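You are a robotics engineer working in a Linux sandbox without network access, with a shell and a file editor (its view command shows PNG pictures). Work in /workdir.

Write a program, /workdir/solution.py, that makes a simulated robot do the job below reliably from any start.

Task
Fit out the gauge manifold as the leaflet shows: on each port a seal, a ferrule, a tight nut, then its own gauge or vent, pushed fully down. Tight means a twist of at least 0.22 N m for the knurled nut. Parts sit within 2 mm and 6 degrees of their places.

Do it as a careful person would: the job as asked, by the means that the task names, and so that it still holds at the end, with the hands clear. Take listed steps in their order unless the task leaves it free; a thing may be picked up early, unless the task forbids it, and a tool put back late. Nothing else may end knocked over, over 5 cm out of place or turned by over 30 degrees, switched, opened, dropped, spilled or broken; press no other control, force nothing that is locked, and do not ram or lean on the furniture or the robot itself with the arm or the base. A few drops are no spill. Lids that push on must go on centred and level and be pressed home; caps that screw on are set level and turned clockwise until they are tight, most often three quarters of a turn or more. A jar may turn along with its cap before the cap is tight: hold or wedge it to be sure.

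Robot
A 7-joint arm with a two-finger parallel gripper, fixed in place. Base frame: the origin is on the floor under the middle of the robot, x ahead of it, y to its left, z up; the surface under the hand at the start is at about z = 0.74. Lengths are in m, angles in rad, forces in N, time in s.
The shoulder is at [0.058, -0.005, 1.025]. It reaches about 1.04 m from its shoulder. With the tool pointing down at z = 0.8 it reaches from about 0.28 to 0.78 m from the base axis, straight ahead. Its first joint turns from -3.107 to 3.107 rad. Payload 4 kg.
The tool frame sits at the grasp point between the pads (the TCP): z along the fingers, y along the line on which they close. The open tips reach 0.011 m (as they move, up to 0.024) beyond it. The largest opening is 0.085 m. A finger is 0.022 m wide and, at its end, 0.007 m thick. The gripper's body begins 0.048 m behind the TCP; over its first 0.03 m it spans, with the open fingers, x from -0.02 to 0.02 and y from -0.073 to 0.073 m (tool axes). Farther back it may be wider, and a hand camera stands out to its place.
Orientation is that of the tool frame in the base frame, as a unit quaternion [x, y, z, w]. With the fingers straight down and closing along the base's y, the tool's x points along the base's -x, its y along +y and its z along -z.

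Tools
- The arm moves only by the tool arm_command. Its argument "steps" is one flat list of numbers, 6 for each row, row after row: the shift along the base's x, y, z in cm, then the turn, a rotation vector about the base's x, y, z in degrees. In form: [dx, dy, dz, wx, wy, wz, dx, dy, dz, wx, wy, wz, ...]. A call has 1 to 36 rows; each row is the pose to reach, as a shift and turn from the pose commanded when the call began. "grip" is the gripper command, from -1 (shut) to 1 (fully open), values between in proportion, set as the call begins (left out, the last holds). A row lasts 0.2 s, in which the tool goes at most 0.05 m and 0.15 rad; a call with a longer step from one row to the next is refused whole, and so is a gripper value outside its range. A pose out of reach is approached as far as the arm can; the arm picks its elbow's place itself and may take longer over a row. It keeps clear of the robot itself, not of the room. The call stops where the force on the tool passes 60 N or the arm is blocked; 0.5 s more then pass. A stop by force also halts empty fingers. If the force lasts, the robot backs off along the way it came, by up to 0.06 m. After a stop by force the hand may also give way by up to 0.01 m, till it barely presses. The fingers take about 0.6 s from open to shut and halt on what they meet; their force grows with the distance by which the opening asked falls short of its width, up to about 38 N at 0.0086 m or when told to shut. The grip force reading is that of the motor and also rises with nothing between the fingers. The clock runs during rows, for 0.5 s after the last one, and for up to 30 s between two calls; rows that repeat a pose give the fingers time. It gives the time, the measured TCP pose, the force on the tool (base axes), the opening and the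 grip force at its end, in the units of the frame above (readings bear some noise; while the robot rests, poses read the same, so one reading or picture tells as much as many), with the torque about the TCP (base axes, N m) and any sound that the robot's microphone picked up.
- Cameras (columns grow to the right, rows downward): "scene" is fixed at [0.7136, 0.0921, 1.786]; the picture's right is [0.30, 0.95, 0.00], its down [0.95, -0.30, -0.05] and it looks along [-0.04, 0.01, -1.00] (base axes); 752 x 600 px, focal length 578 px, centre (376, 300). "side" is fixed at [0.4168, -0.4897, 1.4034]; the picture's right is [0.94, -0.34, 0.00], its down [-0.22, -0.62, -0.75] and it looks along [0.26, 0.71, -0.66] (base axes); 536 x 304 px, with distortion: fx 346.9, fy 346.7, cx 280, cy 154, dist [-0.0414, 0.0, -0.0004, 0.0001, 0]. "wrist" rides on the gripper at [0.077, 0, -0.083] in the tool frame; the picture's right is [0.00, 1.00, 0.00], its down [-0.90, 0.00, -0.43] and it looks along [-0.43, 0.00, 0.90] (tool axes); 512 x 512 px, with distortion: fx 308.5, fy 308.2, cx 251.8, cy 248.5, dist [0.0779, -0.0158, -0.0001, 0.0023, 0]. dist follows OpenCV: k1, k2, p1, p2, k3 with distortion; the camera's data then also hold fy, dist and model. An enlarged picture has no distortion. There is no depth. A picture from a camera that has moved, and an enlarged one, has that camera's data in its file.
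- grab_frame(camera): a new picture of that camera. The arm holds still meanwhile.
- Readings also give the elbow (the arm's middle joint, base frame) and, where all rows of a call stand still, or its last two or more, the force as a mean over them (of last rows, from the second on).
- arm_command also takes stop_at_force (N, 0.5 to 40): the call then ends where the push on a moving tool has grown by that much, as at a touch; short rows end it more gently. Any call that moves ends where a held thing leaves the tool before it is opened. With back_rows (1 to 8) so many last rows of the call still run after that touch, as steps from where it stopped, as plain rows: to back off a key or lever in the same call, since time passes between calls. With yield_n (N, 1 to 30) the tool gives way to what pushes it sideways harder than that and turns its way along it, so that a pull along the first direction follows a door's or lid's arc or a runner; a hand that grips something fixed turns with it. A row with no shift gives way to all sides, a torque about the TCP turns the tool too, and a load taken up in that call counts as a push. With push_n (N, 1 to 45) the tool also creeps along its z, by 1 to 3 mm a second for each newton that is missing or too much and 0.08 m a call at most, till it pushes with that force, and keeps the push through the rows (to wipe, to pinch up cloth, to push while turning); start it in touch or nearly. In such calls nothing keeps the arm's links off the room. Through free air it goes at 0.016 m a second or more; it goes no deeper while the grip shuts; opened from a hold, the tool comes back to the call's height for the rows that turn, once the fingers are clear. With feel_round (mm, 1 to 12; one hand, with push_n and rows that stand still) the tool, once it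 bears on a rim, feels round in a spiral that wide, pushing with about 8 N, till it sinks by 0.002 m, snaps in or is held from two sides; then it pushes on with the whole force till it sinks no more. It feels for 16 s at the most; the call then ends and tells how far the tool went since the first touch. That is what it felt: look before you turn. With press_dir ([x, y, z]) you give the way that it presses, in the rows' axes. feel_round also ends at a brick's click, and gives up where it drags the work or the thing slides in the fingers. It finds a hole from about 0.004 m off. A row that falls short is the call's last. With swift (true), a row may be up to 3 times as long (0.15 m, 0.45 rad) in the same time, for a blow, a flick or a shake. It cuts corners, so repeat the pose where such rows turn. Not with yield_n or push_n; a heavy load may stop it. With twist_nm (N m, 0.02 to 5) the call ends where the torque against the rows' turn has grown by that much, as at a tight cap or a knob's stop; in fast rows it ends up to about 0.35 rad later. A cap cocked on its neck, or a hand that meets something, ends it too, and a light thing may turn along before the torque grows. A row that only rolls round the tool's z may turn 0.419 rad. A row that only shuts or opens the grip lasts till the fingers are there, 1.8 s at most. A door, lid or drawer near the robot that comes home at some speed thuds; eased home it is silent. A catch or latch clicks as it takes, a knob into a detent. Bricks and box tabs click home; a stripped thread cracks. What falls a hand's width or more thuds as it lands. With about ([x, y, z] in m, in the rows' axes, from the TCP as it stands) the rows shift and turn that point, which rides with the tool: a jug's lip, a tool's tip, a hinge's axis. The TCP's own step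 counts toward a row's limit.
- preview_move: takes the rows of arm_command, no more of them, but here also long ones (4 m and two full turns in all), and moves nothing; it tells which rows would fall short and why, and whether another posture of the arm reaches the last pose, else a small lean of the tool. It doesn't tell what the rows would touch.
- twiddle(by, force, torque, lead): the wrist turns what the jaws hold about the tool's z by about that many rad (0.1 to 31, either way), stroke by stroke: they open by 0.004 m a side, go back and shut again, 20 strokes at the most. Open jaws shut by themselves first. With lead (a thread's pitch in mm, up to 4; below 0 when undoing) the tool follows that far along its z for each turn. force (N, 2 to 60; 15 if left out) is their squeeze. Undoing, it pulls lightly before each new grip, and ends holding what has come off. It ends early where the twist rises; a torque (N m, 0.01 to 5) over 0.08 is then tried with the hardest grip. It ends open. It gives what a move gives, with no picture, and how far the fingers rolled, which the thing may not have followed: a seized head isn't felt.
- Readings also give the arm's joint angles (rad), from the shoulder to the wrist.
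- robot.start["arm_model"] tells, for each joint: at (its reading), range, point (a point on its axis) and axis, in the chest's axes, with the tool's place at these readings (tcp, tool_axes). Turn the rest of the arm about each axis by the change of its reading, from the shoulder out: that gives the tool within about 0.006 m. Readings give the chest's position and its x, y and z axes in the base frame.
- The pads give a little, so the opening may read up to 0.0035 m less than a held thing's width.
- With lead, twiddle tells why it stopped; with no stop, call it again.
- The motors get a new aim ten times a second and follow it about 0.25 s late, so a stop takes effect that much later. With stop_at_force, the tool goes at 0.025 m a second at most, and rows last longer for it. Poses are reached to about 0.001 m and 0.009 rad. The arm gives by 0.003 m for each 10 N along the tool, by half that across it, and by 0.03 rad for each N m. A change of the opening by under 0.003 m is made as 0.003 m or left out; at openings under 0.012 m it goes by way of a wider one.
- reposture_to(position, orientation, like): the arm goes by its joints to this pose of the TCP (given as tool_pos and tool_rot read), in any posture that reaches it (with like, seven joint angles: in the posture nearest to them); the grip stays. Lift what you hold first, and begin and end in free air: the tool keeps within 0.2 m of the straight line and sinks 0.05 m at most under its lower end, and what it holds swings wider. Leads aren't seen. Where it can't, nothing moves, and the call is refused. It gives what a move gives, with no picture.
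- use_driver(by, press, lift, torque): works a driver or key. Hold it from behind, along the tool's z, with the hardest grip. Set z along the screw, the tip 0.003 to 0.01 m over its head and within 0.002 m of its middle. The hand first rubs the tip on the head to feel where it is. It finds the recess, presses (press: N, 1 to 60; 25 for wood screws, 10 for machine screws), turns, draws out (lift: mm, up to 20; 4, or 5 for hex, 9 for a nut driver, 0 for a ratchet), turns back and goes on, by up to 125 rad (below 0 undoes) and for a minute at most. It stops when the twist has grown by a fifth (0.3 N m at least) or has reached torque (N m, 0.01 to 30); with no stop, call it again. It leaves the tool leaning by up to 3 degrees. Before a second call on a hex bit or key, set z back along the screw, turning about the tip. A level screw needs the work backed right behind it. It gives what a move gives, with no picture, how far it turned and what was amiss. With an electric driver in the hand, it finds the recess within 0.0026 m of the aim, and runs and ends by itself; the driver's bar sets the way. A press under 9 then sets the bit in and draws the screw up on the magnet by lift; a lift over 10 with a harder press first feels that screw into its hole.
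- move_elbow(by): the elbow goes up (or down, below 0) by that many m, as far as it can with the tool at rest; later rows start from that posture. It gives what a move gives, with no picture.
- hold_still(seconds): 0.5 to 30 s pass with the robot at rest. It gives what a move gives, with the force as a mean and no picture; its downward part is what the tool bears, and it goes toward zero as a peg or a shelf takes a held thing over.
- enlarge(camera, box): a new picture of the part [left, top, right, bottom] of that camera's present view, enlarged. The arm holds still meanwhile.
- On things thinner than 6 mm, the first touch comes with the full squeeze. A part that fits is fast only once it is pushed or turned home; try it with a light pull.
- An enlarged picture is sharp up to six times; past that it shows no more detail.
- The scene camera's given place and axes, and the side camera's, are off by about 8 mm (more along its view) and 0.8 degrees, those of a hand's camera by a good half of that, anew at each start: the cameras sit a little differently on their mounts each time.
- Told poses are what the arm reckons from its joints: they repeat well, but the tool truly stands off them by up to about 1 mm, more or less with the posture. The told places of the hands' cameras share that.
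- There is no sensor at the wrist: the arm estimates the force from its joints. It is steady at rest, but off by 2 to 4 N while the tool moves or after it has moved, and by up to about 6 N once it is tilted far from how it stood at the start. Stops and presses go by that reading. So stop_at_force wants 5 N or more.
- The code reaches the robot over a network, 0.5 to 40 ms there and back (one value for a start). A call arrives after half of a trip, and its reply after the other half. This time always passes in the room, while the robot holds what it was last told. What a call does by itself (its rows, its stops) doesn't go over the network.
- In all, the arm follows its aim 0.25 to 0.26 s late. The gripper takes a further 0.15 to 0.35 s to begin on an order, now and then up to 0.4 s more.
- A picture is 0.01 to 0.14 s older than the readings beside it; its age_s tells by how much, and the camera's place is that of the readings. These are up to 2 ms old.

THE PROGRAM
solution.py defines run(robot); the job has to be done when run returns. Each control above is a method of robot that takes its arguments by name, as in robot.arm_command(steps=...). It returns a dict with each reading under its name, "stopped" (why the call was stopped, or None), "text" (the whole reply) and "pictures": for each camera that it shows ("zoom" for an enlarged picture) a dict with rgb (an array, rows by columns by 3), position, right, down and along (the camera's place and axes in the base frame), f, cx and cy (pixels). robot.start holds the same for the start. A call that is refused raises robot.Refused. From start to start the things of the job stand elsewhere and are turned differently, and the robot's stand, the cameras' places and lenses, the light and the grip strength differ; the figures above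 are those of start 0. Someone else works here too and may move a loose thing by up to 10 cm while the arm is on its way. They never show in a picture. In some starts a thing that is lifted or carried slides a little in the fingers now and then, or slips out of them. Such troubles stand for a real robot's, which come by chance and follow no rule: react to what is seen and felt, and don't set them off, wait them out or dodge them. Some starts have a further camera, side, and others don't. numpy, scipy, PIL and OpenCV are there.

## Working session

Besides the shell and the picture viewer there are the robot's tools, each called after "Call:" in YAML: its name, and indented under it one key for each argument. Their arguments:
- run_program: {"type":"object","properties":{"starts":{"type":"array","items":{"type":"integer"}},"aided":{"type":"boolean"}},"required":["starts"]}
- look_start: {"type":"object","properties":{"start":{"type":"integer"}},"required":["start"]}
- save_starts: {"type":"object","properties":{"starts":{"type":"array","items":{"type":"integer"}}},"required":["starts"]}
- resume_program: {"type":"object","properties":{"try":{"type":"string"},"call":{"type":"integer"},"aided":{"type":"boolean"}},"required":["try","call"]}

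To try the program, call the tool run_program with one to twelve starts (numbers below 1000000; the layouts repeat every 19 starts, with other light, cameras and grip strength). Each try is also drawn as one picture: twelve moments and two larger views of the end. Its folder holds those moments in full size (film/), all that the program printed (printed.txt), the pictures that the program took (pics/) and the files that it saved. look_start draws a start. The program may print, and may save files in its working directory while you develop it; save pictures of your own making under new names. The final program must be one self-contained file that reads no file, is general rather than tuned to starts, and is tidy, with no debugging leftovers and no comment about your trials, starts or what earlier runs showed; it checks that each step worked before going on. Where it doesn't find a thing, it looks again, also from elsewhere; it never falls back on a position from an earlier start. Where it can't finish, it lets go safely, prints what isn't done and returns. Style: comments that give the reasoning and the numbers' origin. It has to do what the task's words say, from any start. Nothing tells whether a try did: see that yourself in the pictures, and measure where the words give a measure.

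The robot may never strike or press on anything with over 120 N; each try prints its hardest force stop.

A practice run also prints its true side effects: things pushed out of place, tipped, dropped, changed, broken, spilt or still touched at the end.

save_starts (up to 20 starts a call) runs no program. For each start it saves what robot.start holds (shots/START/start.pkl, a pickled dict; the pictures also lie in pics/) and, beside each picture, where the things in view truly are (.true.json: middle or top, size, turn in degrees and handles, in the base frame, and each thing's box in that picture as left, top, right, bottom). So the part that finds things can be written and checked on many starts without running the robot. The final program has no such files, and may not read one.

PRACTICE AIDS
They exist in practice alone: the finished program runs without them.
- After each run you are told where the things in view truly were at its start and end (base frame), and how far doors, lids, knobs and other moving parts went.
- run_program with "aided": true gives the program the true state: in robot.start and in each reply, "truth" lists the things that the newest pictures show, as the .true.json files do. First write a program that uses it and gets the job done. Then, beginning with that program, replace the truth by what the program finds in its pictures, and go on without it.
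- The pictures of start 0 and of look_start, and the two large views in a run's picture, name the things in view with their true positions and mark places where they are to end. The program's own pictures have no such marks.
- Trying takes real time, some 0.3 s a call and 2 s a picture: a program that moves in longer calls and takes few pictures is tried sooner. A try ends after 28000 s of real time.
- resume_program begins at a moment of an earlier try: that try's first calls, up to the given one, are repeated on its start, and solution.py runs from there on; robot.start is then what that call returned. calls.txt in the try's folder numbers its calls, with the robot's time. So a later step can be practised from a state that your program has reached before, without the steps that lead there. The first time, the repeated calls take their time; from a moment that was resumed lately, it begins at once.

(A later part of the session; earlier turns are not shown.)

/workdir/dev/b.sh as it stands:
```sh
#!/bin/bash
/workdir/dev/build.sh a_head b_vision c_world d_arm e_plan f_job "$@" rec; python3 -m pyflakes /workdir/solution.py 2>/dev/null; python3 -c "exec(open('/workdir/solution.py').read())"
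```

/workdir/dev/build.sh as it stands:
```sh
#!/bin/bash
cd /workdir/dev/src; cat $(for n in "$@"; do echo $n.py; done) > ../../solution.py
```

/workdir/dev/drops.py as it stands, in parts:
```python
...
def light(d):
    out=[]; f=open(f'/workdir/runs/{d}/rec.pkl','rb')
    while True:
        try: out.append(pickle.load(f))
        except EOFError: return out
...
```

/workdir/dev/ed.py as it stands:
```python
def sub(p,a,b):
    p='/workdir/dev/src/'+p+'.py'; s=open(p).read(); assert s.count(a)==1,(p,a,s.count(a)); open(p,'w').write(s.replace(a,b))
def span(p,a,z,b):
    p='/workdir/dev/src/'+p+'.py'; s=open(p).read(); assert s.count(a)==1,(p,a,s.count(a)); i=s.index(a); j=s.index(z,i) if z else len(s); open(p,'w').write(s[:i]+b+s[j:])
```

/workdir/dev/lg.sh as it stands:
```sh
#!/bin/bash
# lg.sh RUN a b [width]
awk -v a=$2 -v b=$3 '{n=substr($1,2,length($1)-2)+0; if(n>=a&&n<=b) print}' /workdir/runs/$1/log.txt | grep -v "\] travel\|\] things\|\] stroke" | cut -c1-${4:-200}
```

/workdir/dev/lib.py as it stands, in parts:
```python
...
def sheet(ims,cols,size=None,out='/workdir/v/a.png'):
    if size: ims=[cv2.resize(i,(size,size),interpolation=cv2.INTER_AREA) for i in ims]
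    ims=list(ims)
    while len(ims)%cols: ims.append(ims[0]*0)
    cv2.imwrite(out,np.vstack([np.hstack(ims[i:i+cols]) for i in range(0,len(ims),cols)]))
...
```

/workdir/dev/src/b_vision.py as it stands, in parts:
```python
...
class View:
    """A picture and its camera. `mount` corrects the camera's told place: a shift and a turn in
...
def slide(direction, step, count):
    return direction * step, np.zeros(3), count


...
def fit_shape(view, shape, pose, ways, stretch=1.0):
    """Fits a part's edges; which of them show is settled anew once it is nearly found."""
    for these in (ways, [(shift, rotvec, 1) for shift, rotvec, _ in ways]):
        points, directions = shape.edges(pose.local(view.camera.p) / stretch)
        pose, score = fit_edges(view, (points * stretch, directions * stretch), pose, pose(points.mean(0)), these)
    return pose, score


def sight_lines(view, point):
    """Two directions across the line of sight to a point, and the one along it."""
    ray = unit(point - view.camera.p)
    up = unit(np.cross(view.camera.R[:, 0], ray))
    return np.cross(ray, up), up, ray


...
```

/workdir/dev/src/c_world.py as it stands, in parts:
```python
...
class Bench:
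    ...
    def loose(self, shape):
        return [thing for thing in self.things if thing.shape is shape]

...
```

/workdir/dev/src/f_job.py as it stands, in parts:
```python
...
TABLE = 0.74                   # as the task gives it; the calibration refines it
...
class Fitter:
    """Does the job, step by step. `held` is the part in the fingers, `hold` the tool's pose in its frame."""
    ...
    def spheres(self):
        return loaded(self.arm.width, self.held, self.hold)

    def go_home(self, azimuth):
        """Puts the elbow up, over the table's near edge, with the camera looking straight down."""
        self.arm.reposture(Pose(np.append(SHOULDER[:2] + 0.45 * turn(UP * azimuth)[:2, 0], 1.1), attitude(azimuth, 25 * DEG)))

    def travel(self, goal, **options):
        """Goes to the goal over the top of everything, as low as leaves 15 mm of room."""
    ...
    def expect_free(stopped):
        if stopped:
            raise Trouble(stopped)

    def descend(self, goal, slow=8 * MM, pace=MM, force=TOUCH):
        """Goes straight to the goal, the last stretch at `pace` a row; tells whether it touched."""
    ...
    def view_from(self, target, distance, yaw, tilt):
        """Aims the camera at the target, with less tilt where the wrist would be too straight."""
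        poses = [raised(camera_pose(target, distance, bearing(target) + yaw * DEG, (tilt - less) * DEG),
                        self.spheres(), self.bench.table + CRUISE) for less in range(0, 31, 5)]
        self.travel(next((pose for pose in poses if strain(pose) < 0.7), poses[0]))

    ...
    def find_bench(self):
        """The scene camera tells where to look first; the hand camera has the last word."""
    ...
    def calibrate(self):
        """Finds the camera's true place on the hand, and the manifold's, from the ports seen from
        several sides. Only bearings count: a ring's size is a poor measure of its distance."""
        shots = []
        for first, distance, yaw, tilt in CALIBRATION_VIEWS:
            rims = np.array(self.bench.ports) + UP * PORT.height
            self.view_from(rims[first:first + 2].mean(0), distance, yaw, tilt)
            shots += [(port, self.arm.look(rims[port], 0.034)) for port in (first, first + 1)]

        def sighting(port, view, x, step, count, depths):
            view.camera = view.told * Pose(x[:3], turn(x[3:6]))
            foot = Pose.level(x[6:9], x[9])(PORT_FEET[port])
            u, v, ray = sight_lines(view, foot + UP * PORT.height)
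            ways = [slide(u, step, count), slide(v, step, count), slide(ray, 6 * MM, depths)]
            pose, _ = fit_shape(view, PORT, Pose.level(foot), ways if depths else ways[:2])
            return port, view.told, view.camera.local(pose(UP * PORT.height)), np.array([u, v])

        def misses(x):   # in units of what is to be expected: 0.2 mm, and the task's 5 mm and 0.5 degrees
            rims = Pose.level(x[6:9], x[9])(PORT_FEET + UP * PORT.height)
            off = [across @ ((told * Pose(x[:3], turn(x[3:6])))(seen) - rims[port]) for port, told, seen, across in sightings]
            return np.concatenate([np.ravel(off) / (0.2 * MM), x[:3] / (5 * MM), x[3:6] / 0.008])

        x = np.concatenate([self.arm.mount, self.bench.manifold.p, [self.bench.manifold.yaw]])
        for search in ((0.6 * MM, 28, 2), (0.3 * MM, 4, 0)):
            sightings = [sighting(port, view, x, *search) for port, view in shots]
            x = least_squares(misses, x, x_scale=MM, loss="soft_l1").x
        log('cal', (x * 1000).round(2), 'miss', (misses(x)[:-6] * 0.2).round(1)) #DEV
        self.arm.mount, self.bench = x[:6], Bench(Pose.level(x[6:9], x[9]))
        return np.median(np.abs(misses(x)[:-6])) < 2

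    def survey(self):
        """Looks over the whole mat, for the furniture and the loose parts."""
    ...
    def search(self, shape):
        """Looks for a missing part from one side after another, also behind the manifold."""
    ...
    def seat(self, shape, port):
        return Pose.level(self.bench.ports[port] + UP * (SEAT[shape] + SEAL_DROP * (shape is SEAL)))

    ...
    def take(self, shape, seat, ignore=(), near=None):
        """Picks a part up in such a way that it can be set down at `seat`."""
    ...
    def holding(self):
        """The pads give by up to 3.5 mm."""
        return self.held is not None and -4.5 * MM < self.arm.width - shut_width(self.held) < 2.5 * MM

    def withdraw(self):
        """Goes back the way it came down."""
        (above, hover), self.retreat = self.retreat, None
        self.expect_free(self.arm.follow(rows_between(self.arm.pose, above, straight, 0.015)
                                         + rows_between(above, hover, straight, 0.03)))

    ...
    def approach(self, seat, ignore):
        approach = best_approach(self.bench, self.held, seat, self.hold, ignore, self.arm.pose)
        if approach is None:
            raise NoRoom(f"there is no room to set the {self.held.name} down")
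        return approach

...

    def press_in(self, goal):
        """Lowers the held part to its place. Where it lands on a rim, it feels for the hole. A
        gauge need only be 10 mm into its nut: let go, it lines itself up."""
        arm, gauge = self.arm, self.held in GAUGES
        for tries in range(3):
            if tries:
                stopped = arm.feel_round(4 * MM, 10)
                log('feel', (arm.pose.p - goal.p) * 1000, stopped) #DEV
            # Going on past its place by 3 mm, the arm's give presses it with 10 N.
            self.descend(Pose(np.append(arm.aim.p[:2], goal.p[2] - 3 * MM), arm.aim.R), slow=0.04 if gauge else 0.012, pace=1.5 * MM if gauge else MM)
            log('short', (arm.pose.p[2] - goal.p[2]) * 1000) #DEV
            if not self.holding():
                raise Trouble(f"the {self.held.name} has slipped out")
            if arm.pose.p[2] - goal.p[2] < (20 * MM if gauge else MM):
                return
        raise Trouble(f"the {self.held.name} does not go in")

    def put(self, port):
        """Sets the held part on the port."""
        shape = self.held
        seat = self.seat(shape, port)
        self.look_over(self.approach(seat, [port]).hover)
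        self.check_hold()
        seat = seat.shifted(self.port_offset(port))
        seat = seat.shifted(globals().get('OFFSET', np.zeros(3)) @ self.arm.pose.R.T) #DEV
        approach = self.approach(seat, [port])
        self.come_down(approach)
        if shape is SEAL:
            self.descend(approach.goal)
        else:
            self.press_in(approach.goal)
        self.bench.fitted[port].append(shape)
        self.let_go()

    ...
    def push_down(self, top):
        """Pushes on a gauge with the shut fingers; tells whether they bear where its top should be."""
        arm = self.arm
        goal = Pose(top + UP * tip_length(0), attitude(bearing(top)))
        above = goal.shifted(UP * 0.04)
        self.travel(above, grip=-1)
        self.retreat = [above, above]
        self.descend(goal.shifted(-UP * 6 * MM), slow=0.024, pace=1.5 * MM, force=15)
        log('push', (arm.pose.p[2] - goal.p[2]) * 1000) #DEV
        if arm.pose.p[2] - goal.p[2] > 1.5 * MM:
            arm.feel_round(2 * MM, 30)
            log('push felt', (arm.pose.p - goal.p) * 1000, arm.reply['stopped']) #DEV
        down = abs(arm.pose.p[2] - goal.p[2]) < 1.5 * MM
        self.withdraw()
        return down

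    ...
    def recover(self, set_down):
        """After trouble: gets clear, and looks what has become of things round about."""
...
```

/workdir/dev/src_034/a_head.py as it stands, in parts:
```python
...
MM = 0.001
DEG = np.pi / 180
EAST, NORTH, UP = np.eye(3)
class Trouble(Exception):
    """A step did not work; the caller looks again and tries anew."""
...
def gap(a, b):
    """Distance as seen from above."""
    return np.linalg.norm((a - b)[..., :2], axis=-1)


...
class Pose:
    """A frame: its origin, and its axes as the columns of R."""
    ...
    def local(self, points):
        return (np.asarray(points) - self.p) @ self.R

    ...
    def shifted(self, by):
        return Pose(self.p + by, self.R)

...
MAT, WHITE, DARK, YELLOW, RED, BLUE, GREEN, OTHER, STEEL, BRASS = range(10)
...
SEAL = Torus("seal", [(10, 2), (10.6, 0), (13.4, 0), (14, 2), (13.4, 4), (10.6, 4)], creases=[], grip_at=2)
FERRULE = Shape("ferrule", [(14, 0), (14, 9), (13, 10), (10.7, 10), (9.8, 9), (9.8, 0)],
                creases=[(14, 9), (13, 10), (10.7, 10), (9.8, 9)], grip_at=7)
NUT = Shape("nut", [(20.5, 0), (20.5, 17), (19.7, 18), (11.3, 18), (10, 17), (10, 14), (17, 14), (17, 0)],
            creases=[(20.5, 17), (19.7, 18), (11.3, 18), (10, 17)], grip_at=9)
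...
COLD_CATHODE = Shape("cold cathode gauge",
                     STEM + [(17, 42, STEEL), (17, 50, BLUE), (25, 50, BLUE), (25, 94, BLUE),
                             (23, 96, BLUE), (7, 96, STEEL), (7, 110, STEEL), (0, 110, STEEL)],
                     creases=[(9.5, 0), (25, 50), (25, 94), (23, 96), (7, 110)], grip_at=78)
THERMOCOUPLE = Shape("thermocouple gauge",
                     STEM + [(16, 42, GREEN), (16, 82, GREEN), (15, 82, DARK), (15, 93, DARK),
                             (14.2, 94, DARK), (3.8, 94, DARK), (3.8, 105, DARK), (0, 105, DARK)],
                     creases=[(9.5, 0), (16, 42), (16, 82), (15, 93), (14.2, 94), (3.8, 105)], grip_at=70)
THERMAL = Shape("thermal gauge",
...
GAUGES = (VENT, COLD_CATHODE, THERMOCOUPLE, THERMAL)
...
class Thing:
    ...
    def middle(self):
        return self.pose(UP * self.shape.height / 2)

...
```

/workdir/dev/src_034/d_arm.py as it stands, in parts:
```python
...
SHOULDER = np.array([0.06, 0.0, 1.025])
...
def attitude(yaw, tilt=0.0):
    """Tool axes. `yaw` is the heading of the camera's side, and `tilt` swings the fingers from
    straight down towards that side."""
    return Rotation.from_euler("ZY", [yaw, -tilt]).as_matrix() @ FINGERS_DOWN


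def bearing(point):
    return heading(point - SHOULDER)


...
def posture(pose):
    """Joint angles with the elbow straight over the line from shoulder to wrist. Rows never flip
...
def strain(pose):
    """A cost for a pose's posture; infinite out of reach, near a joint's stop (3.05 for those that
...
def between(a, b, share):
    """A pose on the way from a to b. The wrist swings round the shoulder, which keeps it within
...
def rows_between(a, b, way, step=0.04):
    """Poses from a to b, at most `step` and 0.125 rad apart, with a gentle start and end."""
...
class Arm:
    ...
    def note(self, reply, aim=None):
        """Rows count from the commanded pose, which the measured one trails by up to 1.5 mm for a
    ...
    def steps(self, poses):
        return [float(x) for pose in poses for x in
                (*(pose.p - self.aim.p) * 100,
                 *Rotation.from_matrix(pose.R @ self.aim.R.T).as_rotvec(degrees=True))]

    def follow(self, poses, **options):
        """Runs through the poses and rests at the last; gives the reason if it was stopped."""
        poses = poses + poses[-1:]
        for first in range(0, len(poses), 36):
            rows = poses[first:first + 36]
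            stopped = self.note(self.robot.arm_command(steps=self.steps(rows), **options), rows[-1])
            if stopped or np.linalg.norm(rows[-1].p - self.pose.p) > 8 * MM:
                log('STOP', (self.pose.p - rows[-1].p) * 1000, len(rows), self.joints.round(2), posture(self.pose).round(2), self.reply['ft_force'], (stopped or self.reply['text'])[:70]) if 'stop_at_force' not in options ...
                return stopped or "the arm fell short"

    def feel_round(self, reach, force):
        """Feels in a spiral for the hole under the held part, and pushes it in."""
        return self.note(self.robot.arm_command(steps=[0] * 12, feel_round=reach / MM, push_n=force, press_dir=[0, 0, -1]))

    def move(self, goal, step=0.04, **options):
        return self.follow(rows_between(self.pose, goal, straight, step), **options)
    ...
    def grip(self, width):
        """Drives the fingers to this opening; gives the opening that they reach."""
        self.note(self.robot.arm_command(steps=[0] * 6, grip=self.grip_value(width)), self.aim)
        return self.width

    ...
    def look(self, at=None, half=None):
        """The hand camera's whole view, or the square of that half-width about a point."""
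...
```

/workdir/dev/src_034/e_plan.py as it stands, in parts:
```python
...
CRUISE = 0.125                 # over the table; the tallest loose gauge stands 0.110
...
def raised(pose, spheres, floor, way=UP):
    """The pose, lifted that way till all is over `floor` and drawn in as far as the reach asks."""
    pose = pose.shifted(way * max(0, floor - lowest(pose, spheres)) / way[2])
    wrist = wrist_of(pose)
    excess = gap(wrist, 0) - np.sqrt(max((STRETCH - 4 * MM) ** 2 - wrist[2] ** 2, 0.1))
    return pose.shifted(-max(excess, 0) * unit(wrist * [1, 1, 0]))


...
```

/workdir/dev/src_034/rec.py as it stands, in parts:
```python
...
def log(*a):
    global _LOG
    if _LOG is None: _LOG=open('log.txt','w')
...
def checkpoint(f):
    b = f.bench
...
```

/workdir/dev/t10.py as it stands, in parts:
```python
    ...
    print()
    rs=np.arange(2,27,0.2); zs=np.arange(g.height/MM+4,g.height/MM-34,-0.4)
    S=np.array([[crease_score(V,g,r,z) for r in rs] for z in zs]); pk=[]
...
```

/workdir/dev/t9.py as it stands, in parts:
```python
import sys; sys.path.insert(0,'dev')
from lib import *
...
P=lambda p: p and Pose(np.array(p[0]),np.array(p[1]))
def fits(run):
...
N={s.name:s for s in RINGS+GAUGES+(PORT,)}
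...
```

View /workdir/v/a.png

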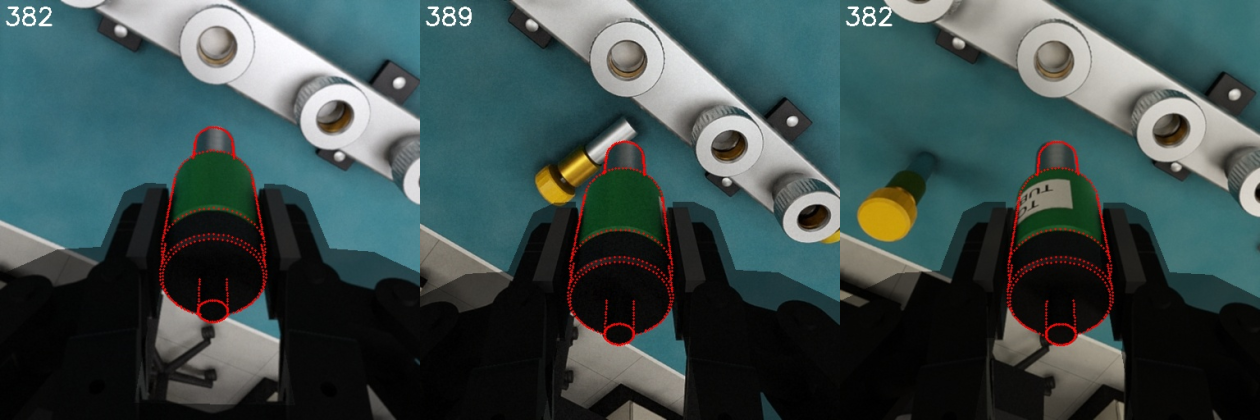

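```bash
cd /workdir; sed -i 's/zs=np.arange(g.height\/MM+4,g.height\/MM-34,-0.4)/zs=np.arange(g.height\/MM+4,g.height\/MM-34,-0.4) if "LOW" not in os.environ else np.arange(56,-6,-0.6)/' dev/t10.py; OMP_NUM_THREADS=1 timeout 570 python3 dev/t10.py 034_start34 034_start40 034_start36 034_start33 034_start30 034_start32 | grep "^   "
```

```text
   [(17.0, 89.6, 3.7), (17.0, 76.4, 3.3), (16.0, 74.0, 3.1), (15.2, 72.0, 3.0), (11.8, 66.0, 3.0), (14.0, 69.6, 2.9), (17.2, 87.6, 2.9), (12.8, 67.6, 2.9)]
   [(5.4, 95.2, 4.2), (6.8, 109.6, 4.1), (6.6, 107.6, 3.6), (25.0, 94.0, 3.5), (6.6, 111.6, 3.3), (6.8, 105.6, 2.9), (25.2, 92.0, 2.7), (25.4, 90.0, 2.6)]
   [(15.8, 83.8, 3.4), (16.0, 81.0, 3.4), (15.0, 93.0, 3.2), (13.8, 80.6, 3.0), (16.0, 79.0, 2.9), (15.8, 85.8, 2.9), (16.2, 72.2, 2.9), (16.2, 77.0, 2.8)]
   [(20.0, 96.8, 4.3), (20.2, 86.0, 3.6), (20.2, 94.4, 3.6), (19.8, 98.8, 3.5), (18.8, 83.6, 3.5), (20.4, 92.4, 3.1), (20.2, 88.0, 3.0), (4.8, 98.4, 3.0)]
```

View /workdir/v/a.png

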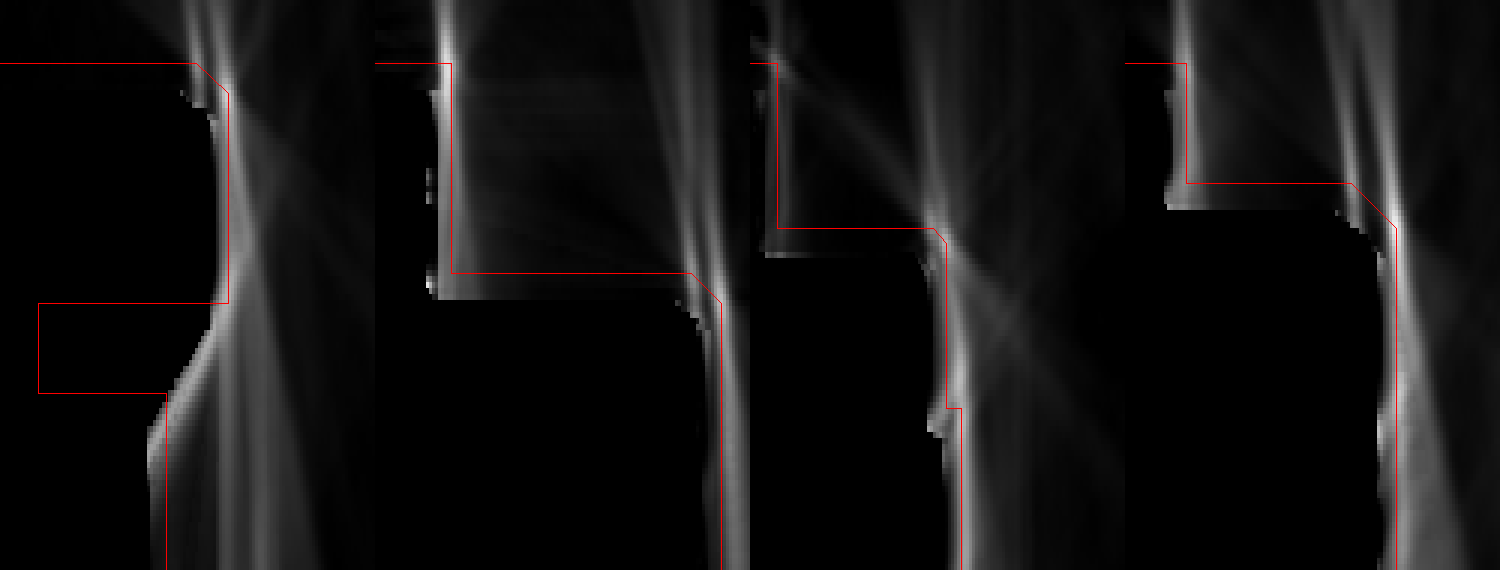

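```bash
cd /workdir; python3 - <<'EOF'
import sys; sys.path.insert(0,'/workdir/dev')
from ed import *
sub('a_head','(16, 82, GREEN), (15, 82, DARK)','(16, 84, GREEN), (15, 84, DARK)')
sub('a_head','(16, 42), (16, 82), (15, 93)','(16, 42), (16, 84), (15, 93)')
EOF
cat > dev/t13.py <<'EOF'
import sys; sys.path.insert(0,'dev')
from t9 import *
from drops import light
import re
from multiprocessing import Pool
def pic(run,R,n):
    p=dict(R[n][2]['pictures']['zoom']); p['rgb']=cv2.imread(f'runs/{run}/'+p['rgb'])[:,:,::-1]; return p
def one(run):
    R=light(run); L=open(f'runs/{run}/log.txt').read(); out=[]
    for n,nm,pose,nom,cam,unseen,gain in fits(run):
        m=re.search(r'\[%d\] hold .* tilt (\S+) TRUE \[(.*?)\]'%n,L)
        if not m or N[nm] is SEAL: continue
        v=View(pic(run,R,n),gain=gain); v.camera=P(cam); v.unseen=cv2.imdecode(unseen,0); part=P(nom); shape=N[nm]
        across=part.R[:,1]; ahead=part.R[:,0]; _,up,ray=sight_lines(v,part(UP*shape.height))
        a,sa=fit_shape(v,shape,part,[slide(up,0.4*MM,18),slide(across,0.4*MM,3),slide(ray,2*MM,3)])
        b,sb=fit_shape(v,shape,part,[slide(part.axis,0.5*MM,18),slide(across,0.4*MM,3)])
        out.append((nm,*part.local(a.p)*1000,sa,*part.local(b.p)*1000,sb,*np.array(m[2].split(),float),float(m[1])))
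    return out
if __name__=='__main__':
    runs=[r[5:] for a in sys.argv[1:] for r in sorted(glob.glob(f'runs/{a}*'))]
    A=[x for o in Pool(2).map(one,runs) for x in o]
    for nm in N:
        X=np.array([x[1:] for x in A if x[0]==nm])
        if not len(X): continue
        print(nm,len(X),'free',X[:,:3].mean(0).round(1),X[:,:3].std(0).round(1),'axial',X[:,4:7].mean(0).round(1),X[:,4:7].std(0).round(1),'ratio',np.percentile(X[:,3]/X[:,7],[50,90,100]).round(2),'corr x',np.corrcoef(X[:,0],X[:,8])[0,1].round(2))
        if 'thermoc' in nm: print(X.round(1))
EOF
OMP_NUM_THREADS=1 timeout 570 python3 dev/t13.py 034
```

```text
ferrule 47 free [ 0.  -0.1  0. ] [0.5 0.5 0.4] axial [-0.  -0.1  0. ] [0.  0.5 0.6] ratio [1.01 1.14 1.2 ] corr x 0.71
nut 46 free [-0.1 -0.1  0.2] [0.6 0.5 0.6] axial [ 0.  -0.1  0.1] [0.  0.5 0.6] ratio [1.01 1.07 1.16] corr x -0.09
vent fitting 16 free [ 0.1 -0.2 -0.1] [0.5 0.7 1.1] axial [-0.  -0.2  0.4] [0.  0.7 1.5] ratio [1.01 1.06 1.67] corr x 0.43
cold cathode gauge 12 free [ 0.2 -0.  -0.2] [0.6 0.5 0.3] axial [ 0.  -0.  -0.1] [0.  0.5 1.2] ratio [1.02 1.21 1.32] corr x 0.73
thermocouple gauge 12 free [ 0.9 -0.1 -1.4] [0.4 0.7 1.2] axial [-0.  -0.1 -0.6] [0.  0.7 1.4] ratio [1.04 1.1  1.13] corr x 0.28
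[[ 1.  -0.6 -1.2  2.  -0.  -0.6 -0.4  2.   1.3 -0.2 -0.4 -0.4]
 [ 0.6  0.2 -0.5  2.4 -0.   0.2  0.   2.4 -0.7 -0.2  0.6 -0.4]
 [ 0.8 -0.7 -0.8  2.2 -0.  -0.8 -0.2  2.1 -0.  -0.5  0.5 -0.2]
 [ 0.9 -0.2 -1.1  2.4 -0.  -0.1 -0.4  2.3 -1.  -0.5 -0.7 -0.3]
 [ 1.  -0.9 -0.9  2.   0.  -0.9 -0.1  1.9 -0.2 -0.4  0.9 -0.1]
 [ 1.5 -0.5 -1.1  2.1  0.  -0.5  0.3  1.9  0.6  1.6 -0.2 -0. ]
 [ 1.2 -0.1 -5.3  2.2  0.  -0.1 -4.1  2.1 -0.4 -0.9 -4.1 -0.1]
 [ 1.1  1.5 -0.8  1.6 -0.   1.5  0.2  1.6 -0.1 -0.1  0.8  0.1]
 [ 0.3  1.  -1.8  2.8 -0.   1.1  0.1  2.7  1.8  0.4  0.1 30.1]
 [ 0.4  0.4 -0.5  1.6  0.   0.3  0.   1.6 -1.2 -0.9 -0.5  9.7]
 [ 0.4 -0.3 -1.5  3.8 -0.  -0.5 -3.5  3.5 -0.1 -0.  -0.2 39.5]
 [ 1.7 -0.9 -1.1  1.9  0.  -0.8  0.4  1.7  1.3 -0.1 -1.  -0. ]]
thermal gauge 10 free [ 0.4 -0.  -0.5] [0.6 0.5 0.4] axial [ 0.   0.  -0.5] [0.  0.5 1.2] ratio [1.03 1.24 1.56] corr x 0.07
```

```bash
cd /workdir; dev/lg.sh 034_start31 222 232 150 | head -8; dev/lg.sh 034_start31 328 356 150; dev/lg.sh 034_start32 119 131 100 | grep measure; python3 - <<'EOF'
import sys; sys.path.insert(0,'dev')
from lib import *
L=[('034_start29',188),('034_start31',227),('034_start31',335),('034_start31',350),('034_start32',126),('034_start32',131)]
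ims=[]
for r,n in L:
    f=sorted(glob.glob(f'runs/{r}/p*_zoom.jpg'),key=lambda s:abs(int(s[-13:-9])-n))[0]; print(f); ims.append(cv2.imread(f))
sheet(ims,3,420)
EOF
```

```text
[222] descend [ 0.0436 -0.3797 -0.3871] [ 0.9 -0.7  0.5] 
[223] grip 0.0405 35.3 [ 1.2 -0.9  0.6]
[224] STOP [0.0436 0.4859 0.7129] 9 [-0.14  0.91 -0.67  1.11  0.54  1.28 -0.3 ] [0.16 0.82 0.   1.13 0.   1.19 0.02] [0.6, 0.2, 0.2] stopped in row 9:
[224] TROUBLE stopped in row 9: the held thing left the tool; the commanded pose is now the measured one
[227] plan nut [0.5175 0.0427 0.749 ] tilt 0 higher 0 room 33.51 20.88 cost 0.08554
[229] plan nut [0.518  0.0429 0.749 ] tilt 0 higher 0 room 33.09 20.88 cost 0.02633
[231] measure nut [0.517  0.0429 0.74  ] [-1.0313 -0.0156  0.    ] 3.095 
[232] descend [ 0.1354 -0.1269 -0.3871] [0.7 0.8 0.6] 
[330] nut height [-0.1701 -0.2915  0.4518] 3.754 [(0.817, -84.0)]
[331] tight True
[331] ===== nut 3
[331] plan nut [0.6788 0.0014 0.749 ] tilt 10 higher 4.5 room 8.788 20.92 cost 1.521
[333] plan nut [ 0.6803 -0.002   0.749 ] tilt 10 higher 4.5 room 7.63 20.92 cost 1.49
[335] measure nut [ 0.6803 -0.0024  0.74  ] [-0.0625 -0.3125  0.    ] 1.491 
[336] descend [-0.4712 -0.2638  0.4341] [1.2 0.4 0.6] 
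[337] grip 0.0408 34.3 [0.9 0.3 1. ]
[340] hold nut w 0.0408 [-3.02 -0.51  3.82] 0.9387 | [-1.11 -0.62  6.23] pitch 11.95 1.176 tilt 10.08 TRUE [ 1.9 -1.   4.5] tilt 166
[341] port 3 port [ 0.15   -0.0625  0.    ] 5.988
[343] descend [ 0.3804  0.0913 13.091 ] [ 1.5 -0.5 -0.3] stopped in row 10: the force on the tool changed by as much as was asked; the commanded pose 
[343] short 10.09
[344] feel [-1.3745 -1.6109  3.091 ] stopped in row 2: it sank and bears again, or is held from two sides; the commanded pose is now the measured one
[345] descend [0.8   0.7   5.091] [ 0.9 -0.5  2.1] stopped in row 8: the force on the tool changed by as much as was asked; the commanded pose now lie
[345] short 2.091
[346] feel [ 0.2255 -2.2109 -4.409 ] stopped in row 2: it sank and bears again, or is held from two sides; the commanded pose is now the measured one
[347] descend [ 0.1    0.1   -0.109] [ 1.4 -1.2 -1.3] 
[347] short -3.109
[352] inspect nut [-0.3    -2.3625  0.    ]
[352] plan nut [0.5847 0.3777 0.826 ] tilt 0 higher 0 room 24.11 21.24 cost 0.02592
[354] plan nut [0.5847 0.3777 0.826 ] tilt 0 higher 0 room 24.11 21.24 cost 0.001185
[356] measure nut [0.582  0.3733 0.817 ] [-2.6094 -4.3906  0.    ] 0.8727 
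[356] TROUBLE the nut is not where it was seen
[119] TROUBLE stopped in row 9: the held thing left the tool; the commanded pose is now the measured
[126] measure ferrule [0.5399 0.4816 0.74  ] [ 0.3281 -0.375   0.    ] 3.404 
runs/034_start29/p0188_zoom.jpg
runs/034_start31/p0227_zoom.jpg
runs/034_start31/p0335_zoom.jpg
runs/034_start31/p0352_zoom.jpg
runs/034_start32/p0126_zoom.jpg
runs/034_start32/p0131_zoom.jpg
```

View /workdir/v/a.png

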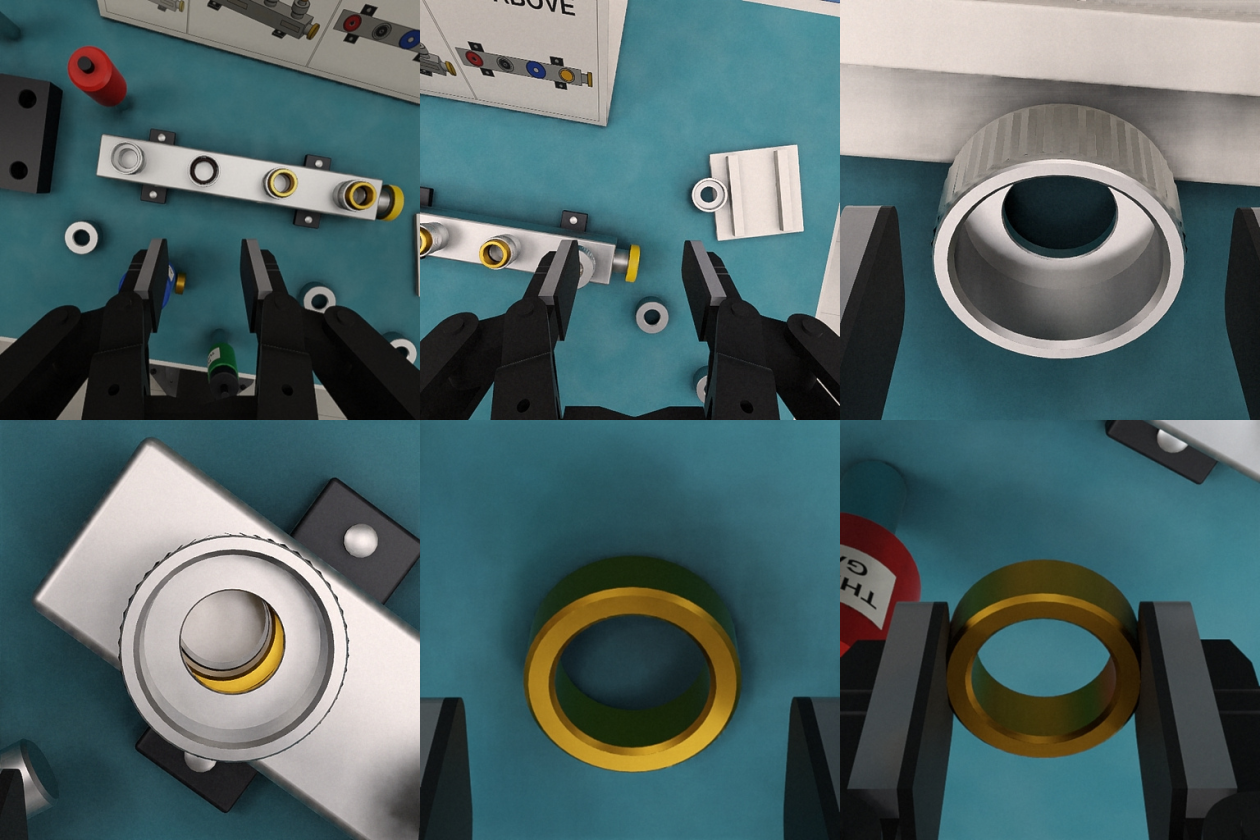

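```bash
cd /workdir; cat > /tmp/e6.py <<'EOF'
import sys; sys.path.insert(0,'/workdir/dev')
from ed import *
sub('a_head','(16, 42, GREEN), (16, 84, GREEN), (15, 84, DARK), (15, 93, DARK),\n                             (14.2, 94, DARK)','(15.8, 42, GREEN), (15.8, 84, GREEN), (14.8, 84, DARK), (14.8, 93, DARK),\n                             (14, 94, DARK)')
sub('a_head','(16, 42), (16, 84), (15, 93), (14.2, 94)','(15.8, 42), (15.8, 84), (14.8, 93), (14, 94)')
# calibration prior on the table
sub('f_job',"# in units of what is to be expected: 0.2 mm, and the task's 5 mm and 0.5 degrees","# in units of what is to be expected: 0.2 mm, and the task's 5 mm and 0.5 degrees")
sub('f_job','''            return np.concatenate([np.ravel(off) / (0.2 * MM), x[:3] / (5 * MM), x[3:6] / 0.008])''',
'''            # The camera's height on the hand and the table's height pass for each other; the task gives the latter.
            return np.concatenate([np.ravel(off) / (0.2 * MM), x[:3] / (5 * MM), x[3:6] / 0.008, [(x[8] - TABLE) / (0.2 * MM)]])''')
sub('f_job',"(misses(x)[:-6] * 0.2)","(misses(x)[:-7] * 0.2)")
sub('f_job',"np.abs(misses(x)[:-6])","np.abs(misses(x)[:-7])")
span('d_arm','    def follow(self, poses','    def feel_round','''    def follow(self, poses, **options):
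        """Runs through the poses and rests at the last; gives the reason if it was stopped."""
        poses = poses + poses[-1:]
        for first in range(0, len(poses), 36):
            rows = poses[first:first + 36]
            stopped = self.note(self.robot.arm_command(steps=self.steps(rows), **options), rows[-1])
            if not stopped and 6 * MM < np.linalg.norm(rows[-1].p - self.pose.p) < 20 * MM:
                # After a push the commanded pose lay beyond the measured one; now they agree again.
                log('resync', (self.pose.p - rows[-1].p) * 1000) #DEV
                stopped = self.note(self.robot.arm_command(steps=self.steps(rows[-1:] * 2), **options), rows[-1])
            if stopped or np.linalg.norm(rows[-1].p - self.pose.p) > 8 * MM:
                log('STOP', (self.pose.p - rows[-1].p) * 1000, len(rows), self.joints.round(2), posture(self.pose).round(2), self.reply['ft_force'], (stopped or self.reply['text'])[:70]) if 'stop_at_force' not in options else 0 #DEV
                return stopped or "the arm fell short"

''')
span('f_job','    def press_in(self, goal):','    def put(self','''    def press_in(self, goal):
        """Lowers the held part to its place. A ring that lands on the rim stays 3 mm high, and then
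        feels for the hole. A gauge need only be 10 mm into its nut: let go, it lines itself up."""
        arm, gauge = self.arm, self.held in GAUGES
        # Going on past its place by 3 mm, the arm's give presses it with 10 N.
        self.descend(goal.shifted(-UP * 3 * MM), slow=0.04 if gauge else 0.012, pace=1.5 * MM if gauge else MM)
        log('short', (arm.pose.p[2] - goal.p[2]) * 1000) #DEV
        allowed = (20 if gauge else 2.2) * MM
        if self.holding() and arm.pose.p[2] - goal.p[2] > allowed:
            stopped = arm.feel_round(3 * MM, 10)
            log('feel', (arm.pose.p - goal.p) * 1000, stopped) #DEV
        if not self.holding() or arm.pose.p[2] - goal.p[2] > allowed or gap(arm.pose.p, goal.p) > 5 * MM:
            raise Trouble(f"the {self.held.name} does not go in")

''')
sub('f_job','if arm.pose.p[2] - goal.p[2] > 1.5 * MM:\n            arm.feel','if arm.pose.p[2] - goal.p[2] > 2 * MM:\n            arm.feel')
sub('f_job','down = abs(arm.pose.p[2] - goal.p[2]) < 1.5 * MM','down = abs(arm.pose.p[2] - goal.p[2]) < 2 * MM')
sub('f_job','''        self.expect_free(self.arm.follow(rows_between(self.arm.pose, above, straight, 0.015)
                                         + rows_between(above, hover, straight, 0.03)))''','''        self.expect_free(self.arm.follow(rows_between(self.arm.pose, above, straight, self.stride(0.015))
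                                         + rows_between(above, hover, straight, self.stride(0.03))))''')
sub('f_job','''    def go_home(self''','''    def stride(self, usual):
        """The length of a row. Far out and under a gauge's weight, the shoulder lifts only slowly."""
        return 6 * MM if self.held in GAUGES and gap(self.arm.pose.p, SHOULDER) > 0.8 else usual

    def go_home(self''')
EOF
python3 /tmp/e6.py; cat > dev/src/x10.py <<'EOF'
def run(robot):
    f = Fitter(robot); arm = f.arm
    f.find_bench(); any(f.calibrate() for _ in range(3)); f.survey(); bench = f.bench
    if gap(bench.loose(COLD_CATHODE)[0].middle, SHOULDER) > 0.85 and robot.start['truth'] and int(robot.start['pictures']['scene']['rgb'].shape[0]) and FAR(bench):
        checkpoint(f)
        f.take(COLD_CATHODE, f.seat(COLD_CATHODE, 1), [1]); log('took', arm.joints.round(2), posture(arm.pose).round(2))
        goal = f.approach(f.seat(COLD_CATHODE, 1), [1]).hover; a = arm.pose
        for share in (0.15, 0.3, 0.6, 1):
            arm.follow(rows_between(arm.pose, between(a, goal, share), between)); log('part', arm.reply['time_s'], arm.joints.round(2), posture(arm.pose).round(2), (arm.pose.p - between(a, goal, share).p) * 1000)
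        return
    rng = np.random.default_rng(int(robot.start['pictures']['scene']['rgb'].sum()))
    for shape in (SEAL,) * 4 + (FERRULE, NUT) * 4:
        try:
            bench.things = [t for t in bench.things]
            f.take(shape, f.seat(shape, 1), [1])
            on = bench.board.p + rng.uniform(-0.04, 0.04, 3) if shape is SEAL and rng.random() < 0.7 else bench.manifold([rng.uniform(-0.22, 0.2), rng.uniform(-0.05, 0.13), 0])
            tilt = rng.choice([0, 0, 30, 60, 70]) * DEG
            for t in (tilt, 45 * DEG, 30 * DEG, 0):
                goal = raised(Pose(np.append(on[:2], 0.8), attitude(bearing(on) + rng.uniform(-0.5, 0.5), t)), f.spheres(), bench.table + CRUISE)
                if strain(goal) < 1.2: break
            f.travel(goal); arm.grip(0.08); f.held = None; robot.hold_still(seconds=1.5)
            old = [t.middle for t in bench.loose(shape)] + f.__dict__.setdefault('gone', [])
            for where in (on, bench.manifold.p):
                f.view_from(np.append(where[:2], bench.table), 0.36, 0, 22); arm.look()
                T = [t for t in REC.last['truth'] if shape.name in t['name'] and 'board' not in t['name'] and all(np.linalg.norm(np.array(t['centre']) - o) > 0.005 for o in old) and t['centre'][2] > 0.7]
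                if T: break
            if T:
                c = np.array(T[0]['centre']); f.gone.append(c); checkpoint(f)
                aim = c + rng.uniform(-0.006, 0.006, 3)
                f.view_from(aim, 0.19, 0, 20); arm.look(aim, 0.06); log('FALLEN', shape.name, T[0], 'aim', aim.tolist())
            else: log('LOST', shape.name)
        except Trouble as t:
            log('TROUBLE', t)
            with suppress(Trouble): f.recover(True)
def FAR(bench): return bench.loose(COLD_CATHODE)[0].middle[1] > 0.55
EOF
dev/b.sh x10
```

```text
(no output)
```

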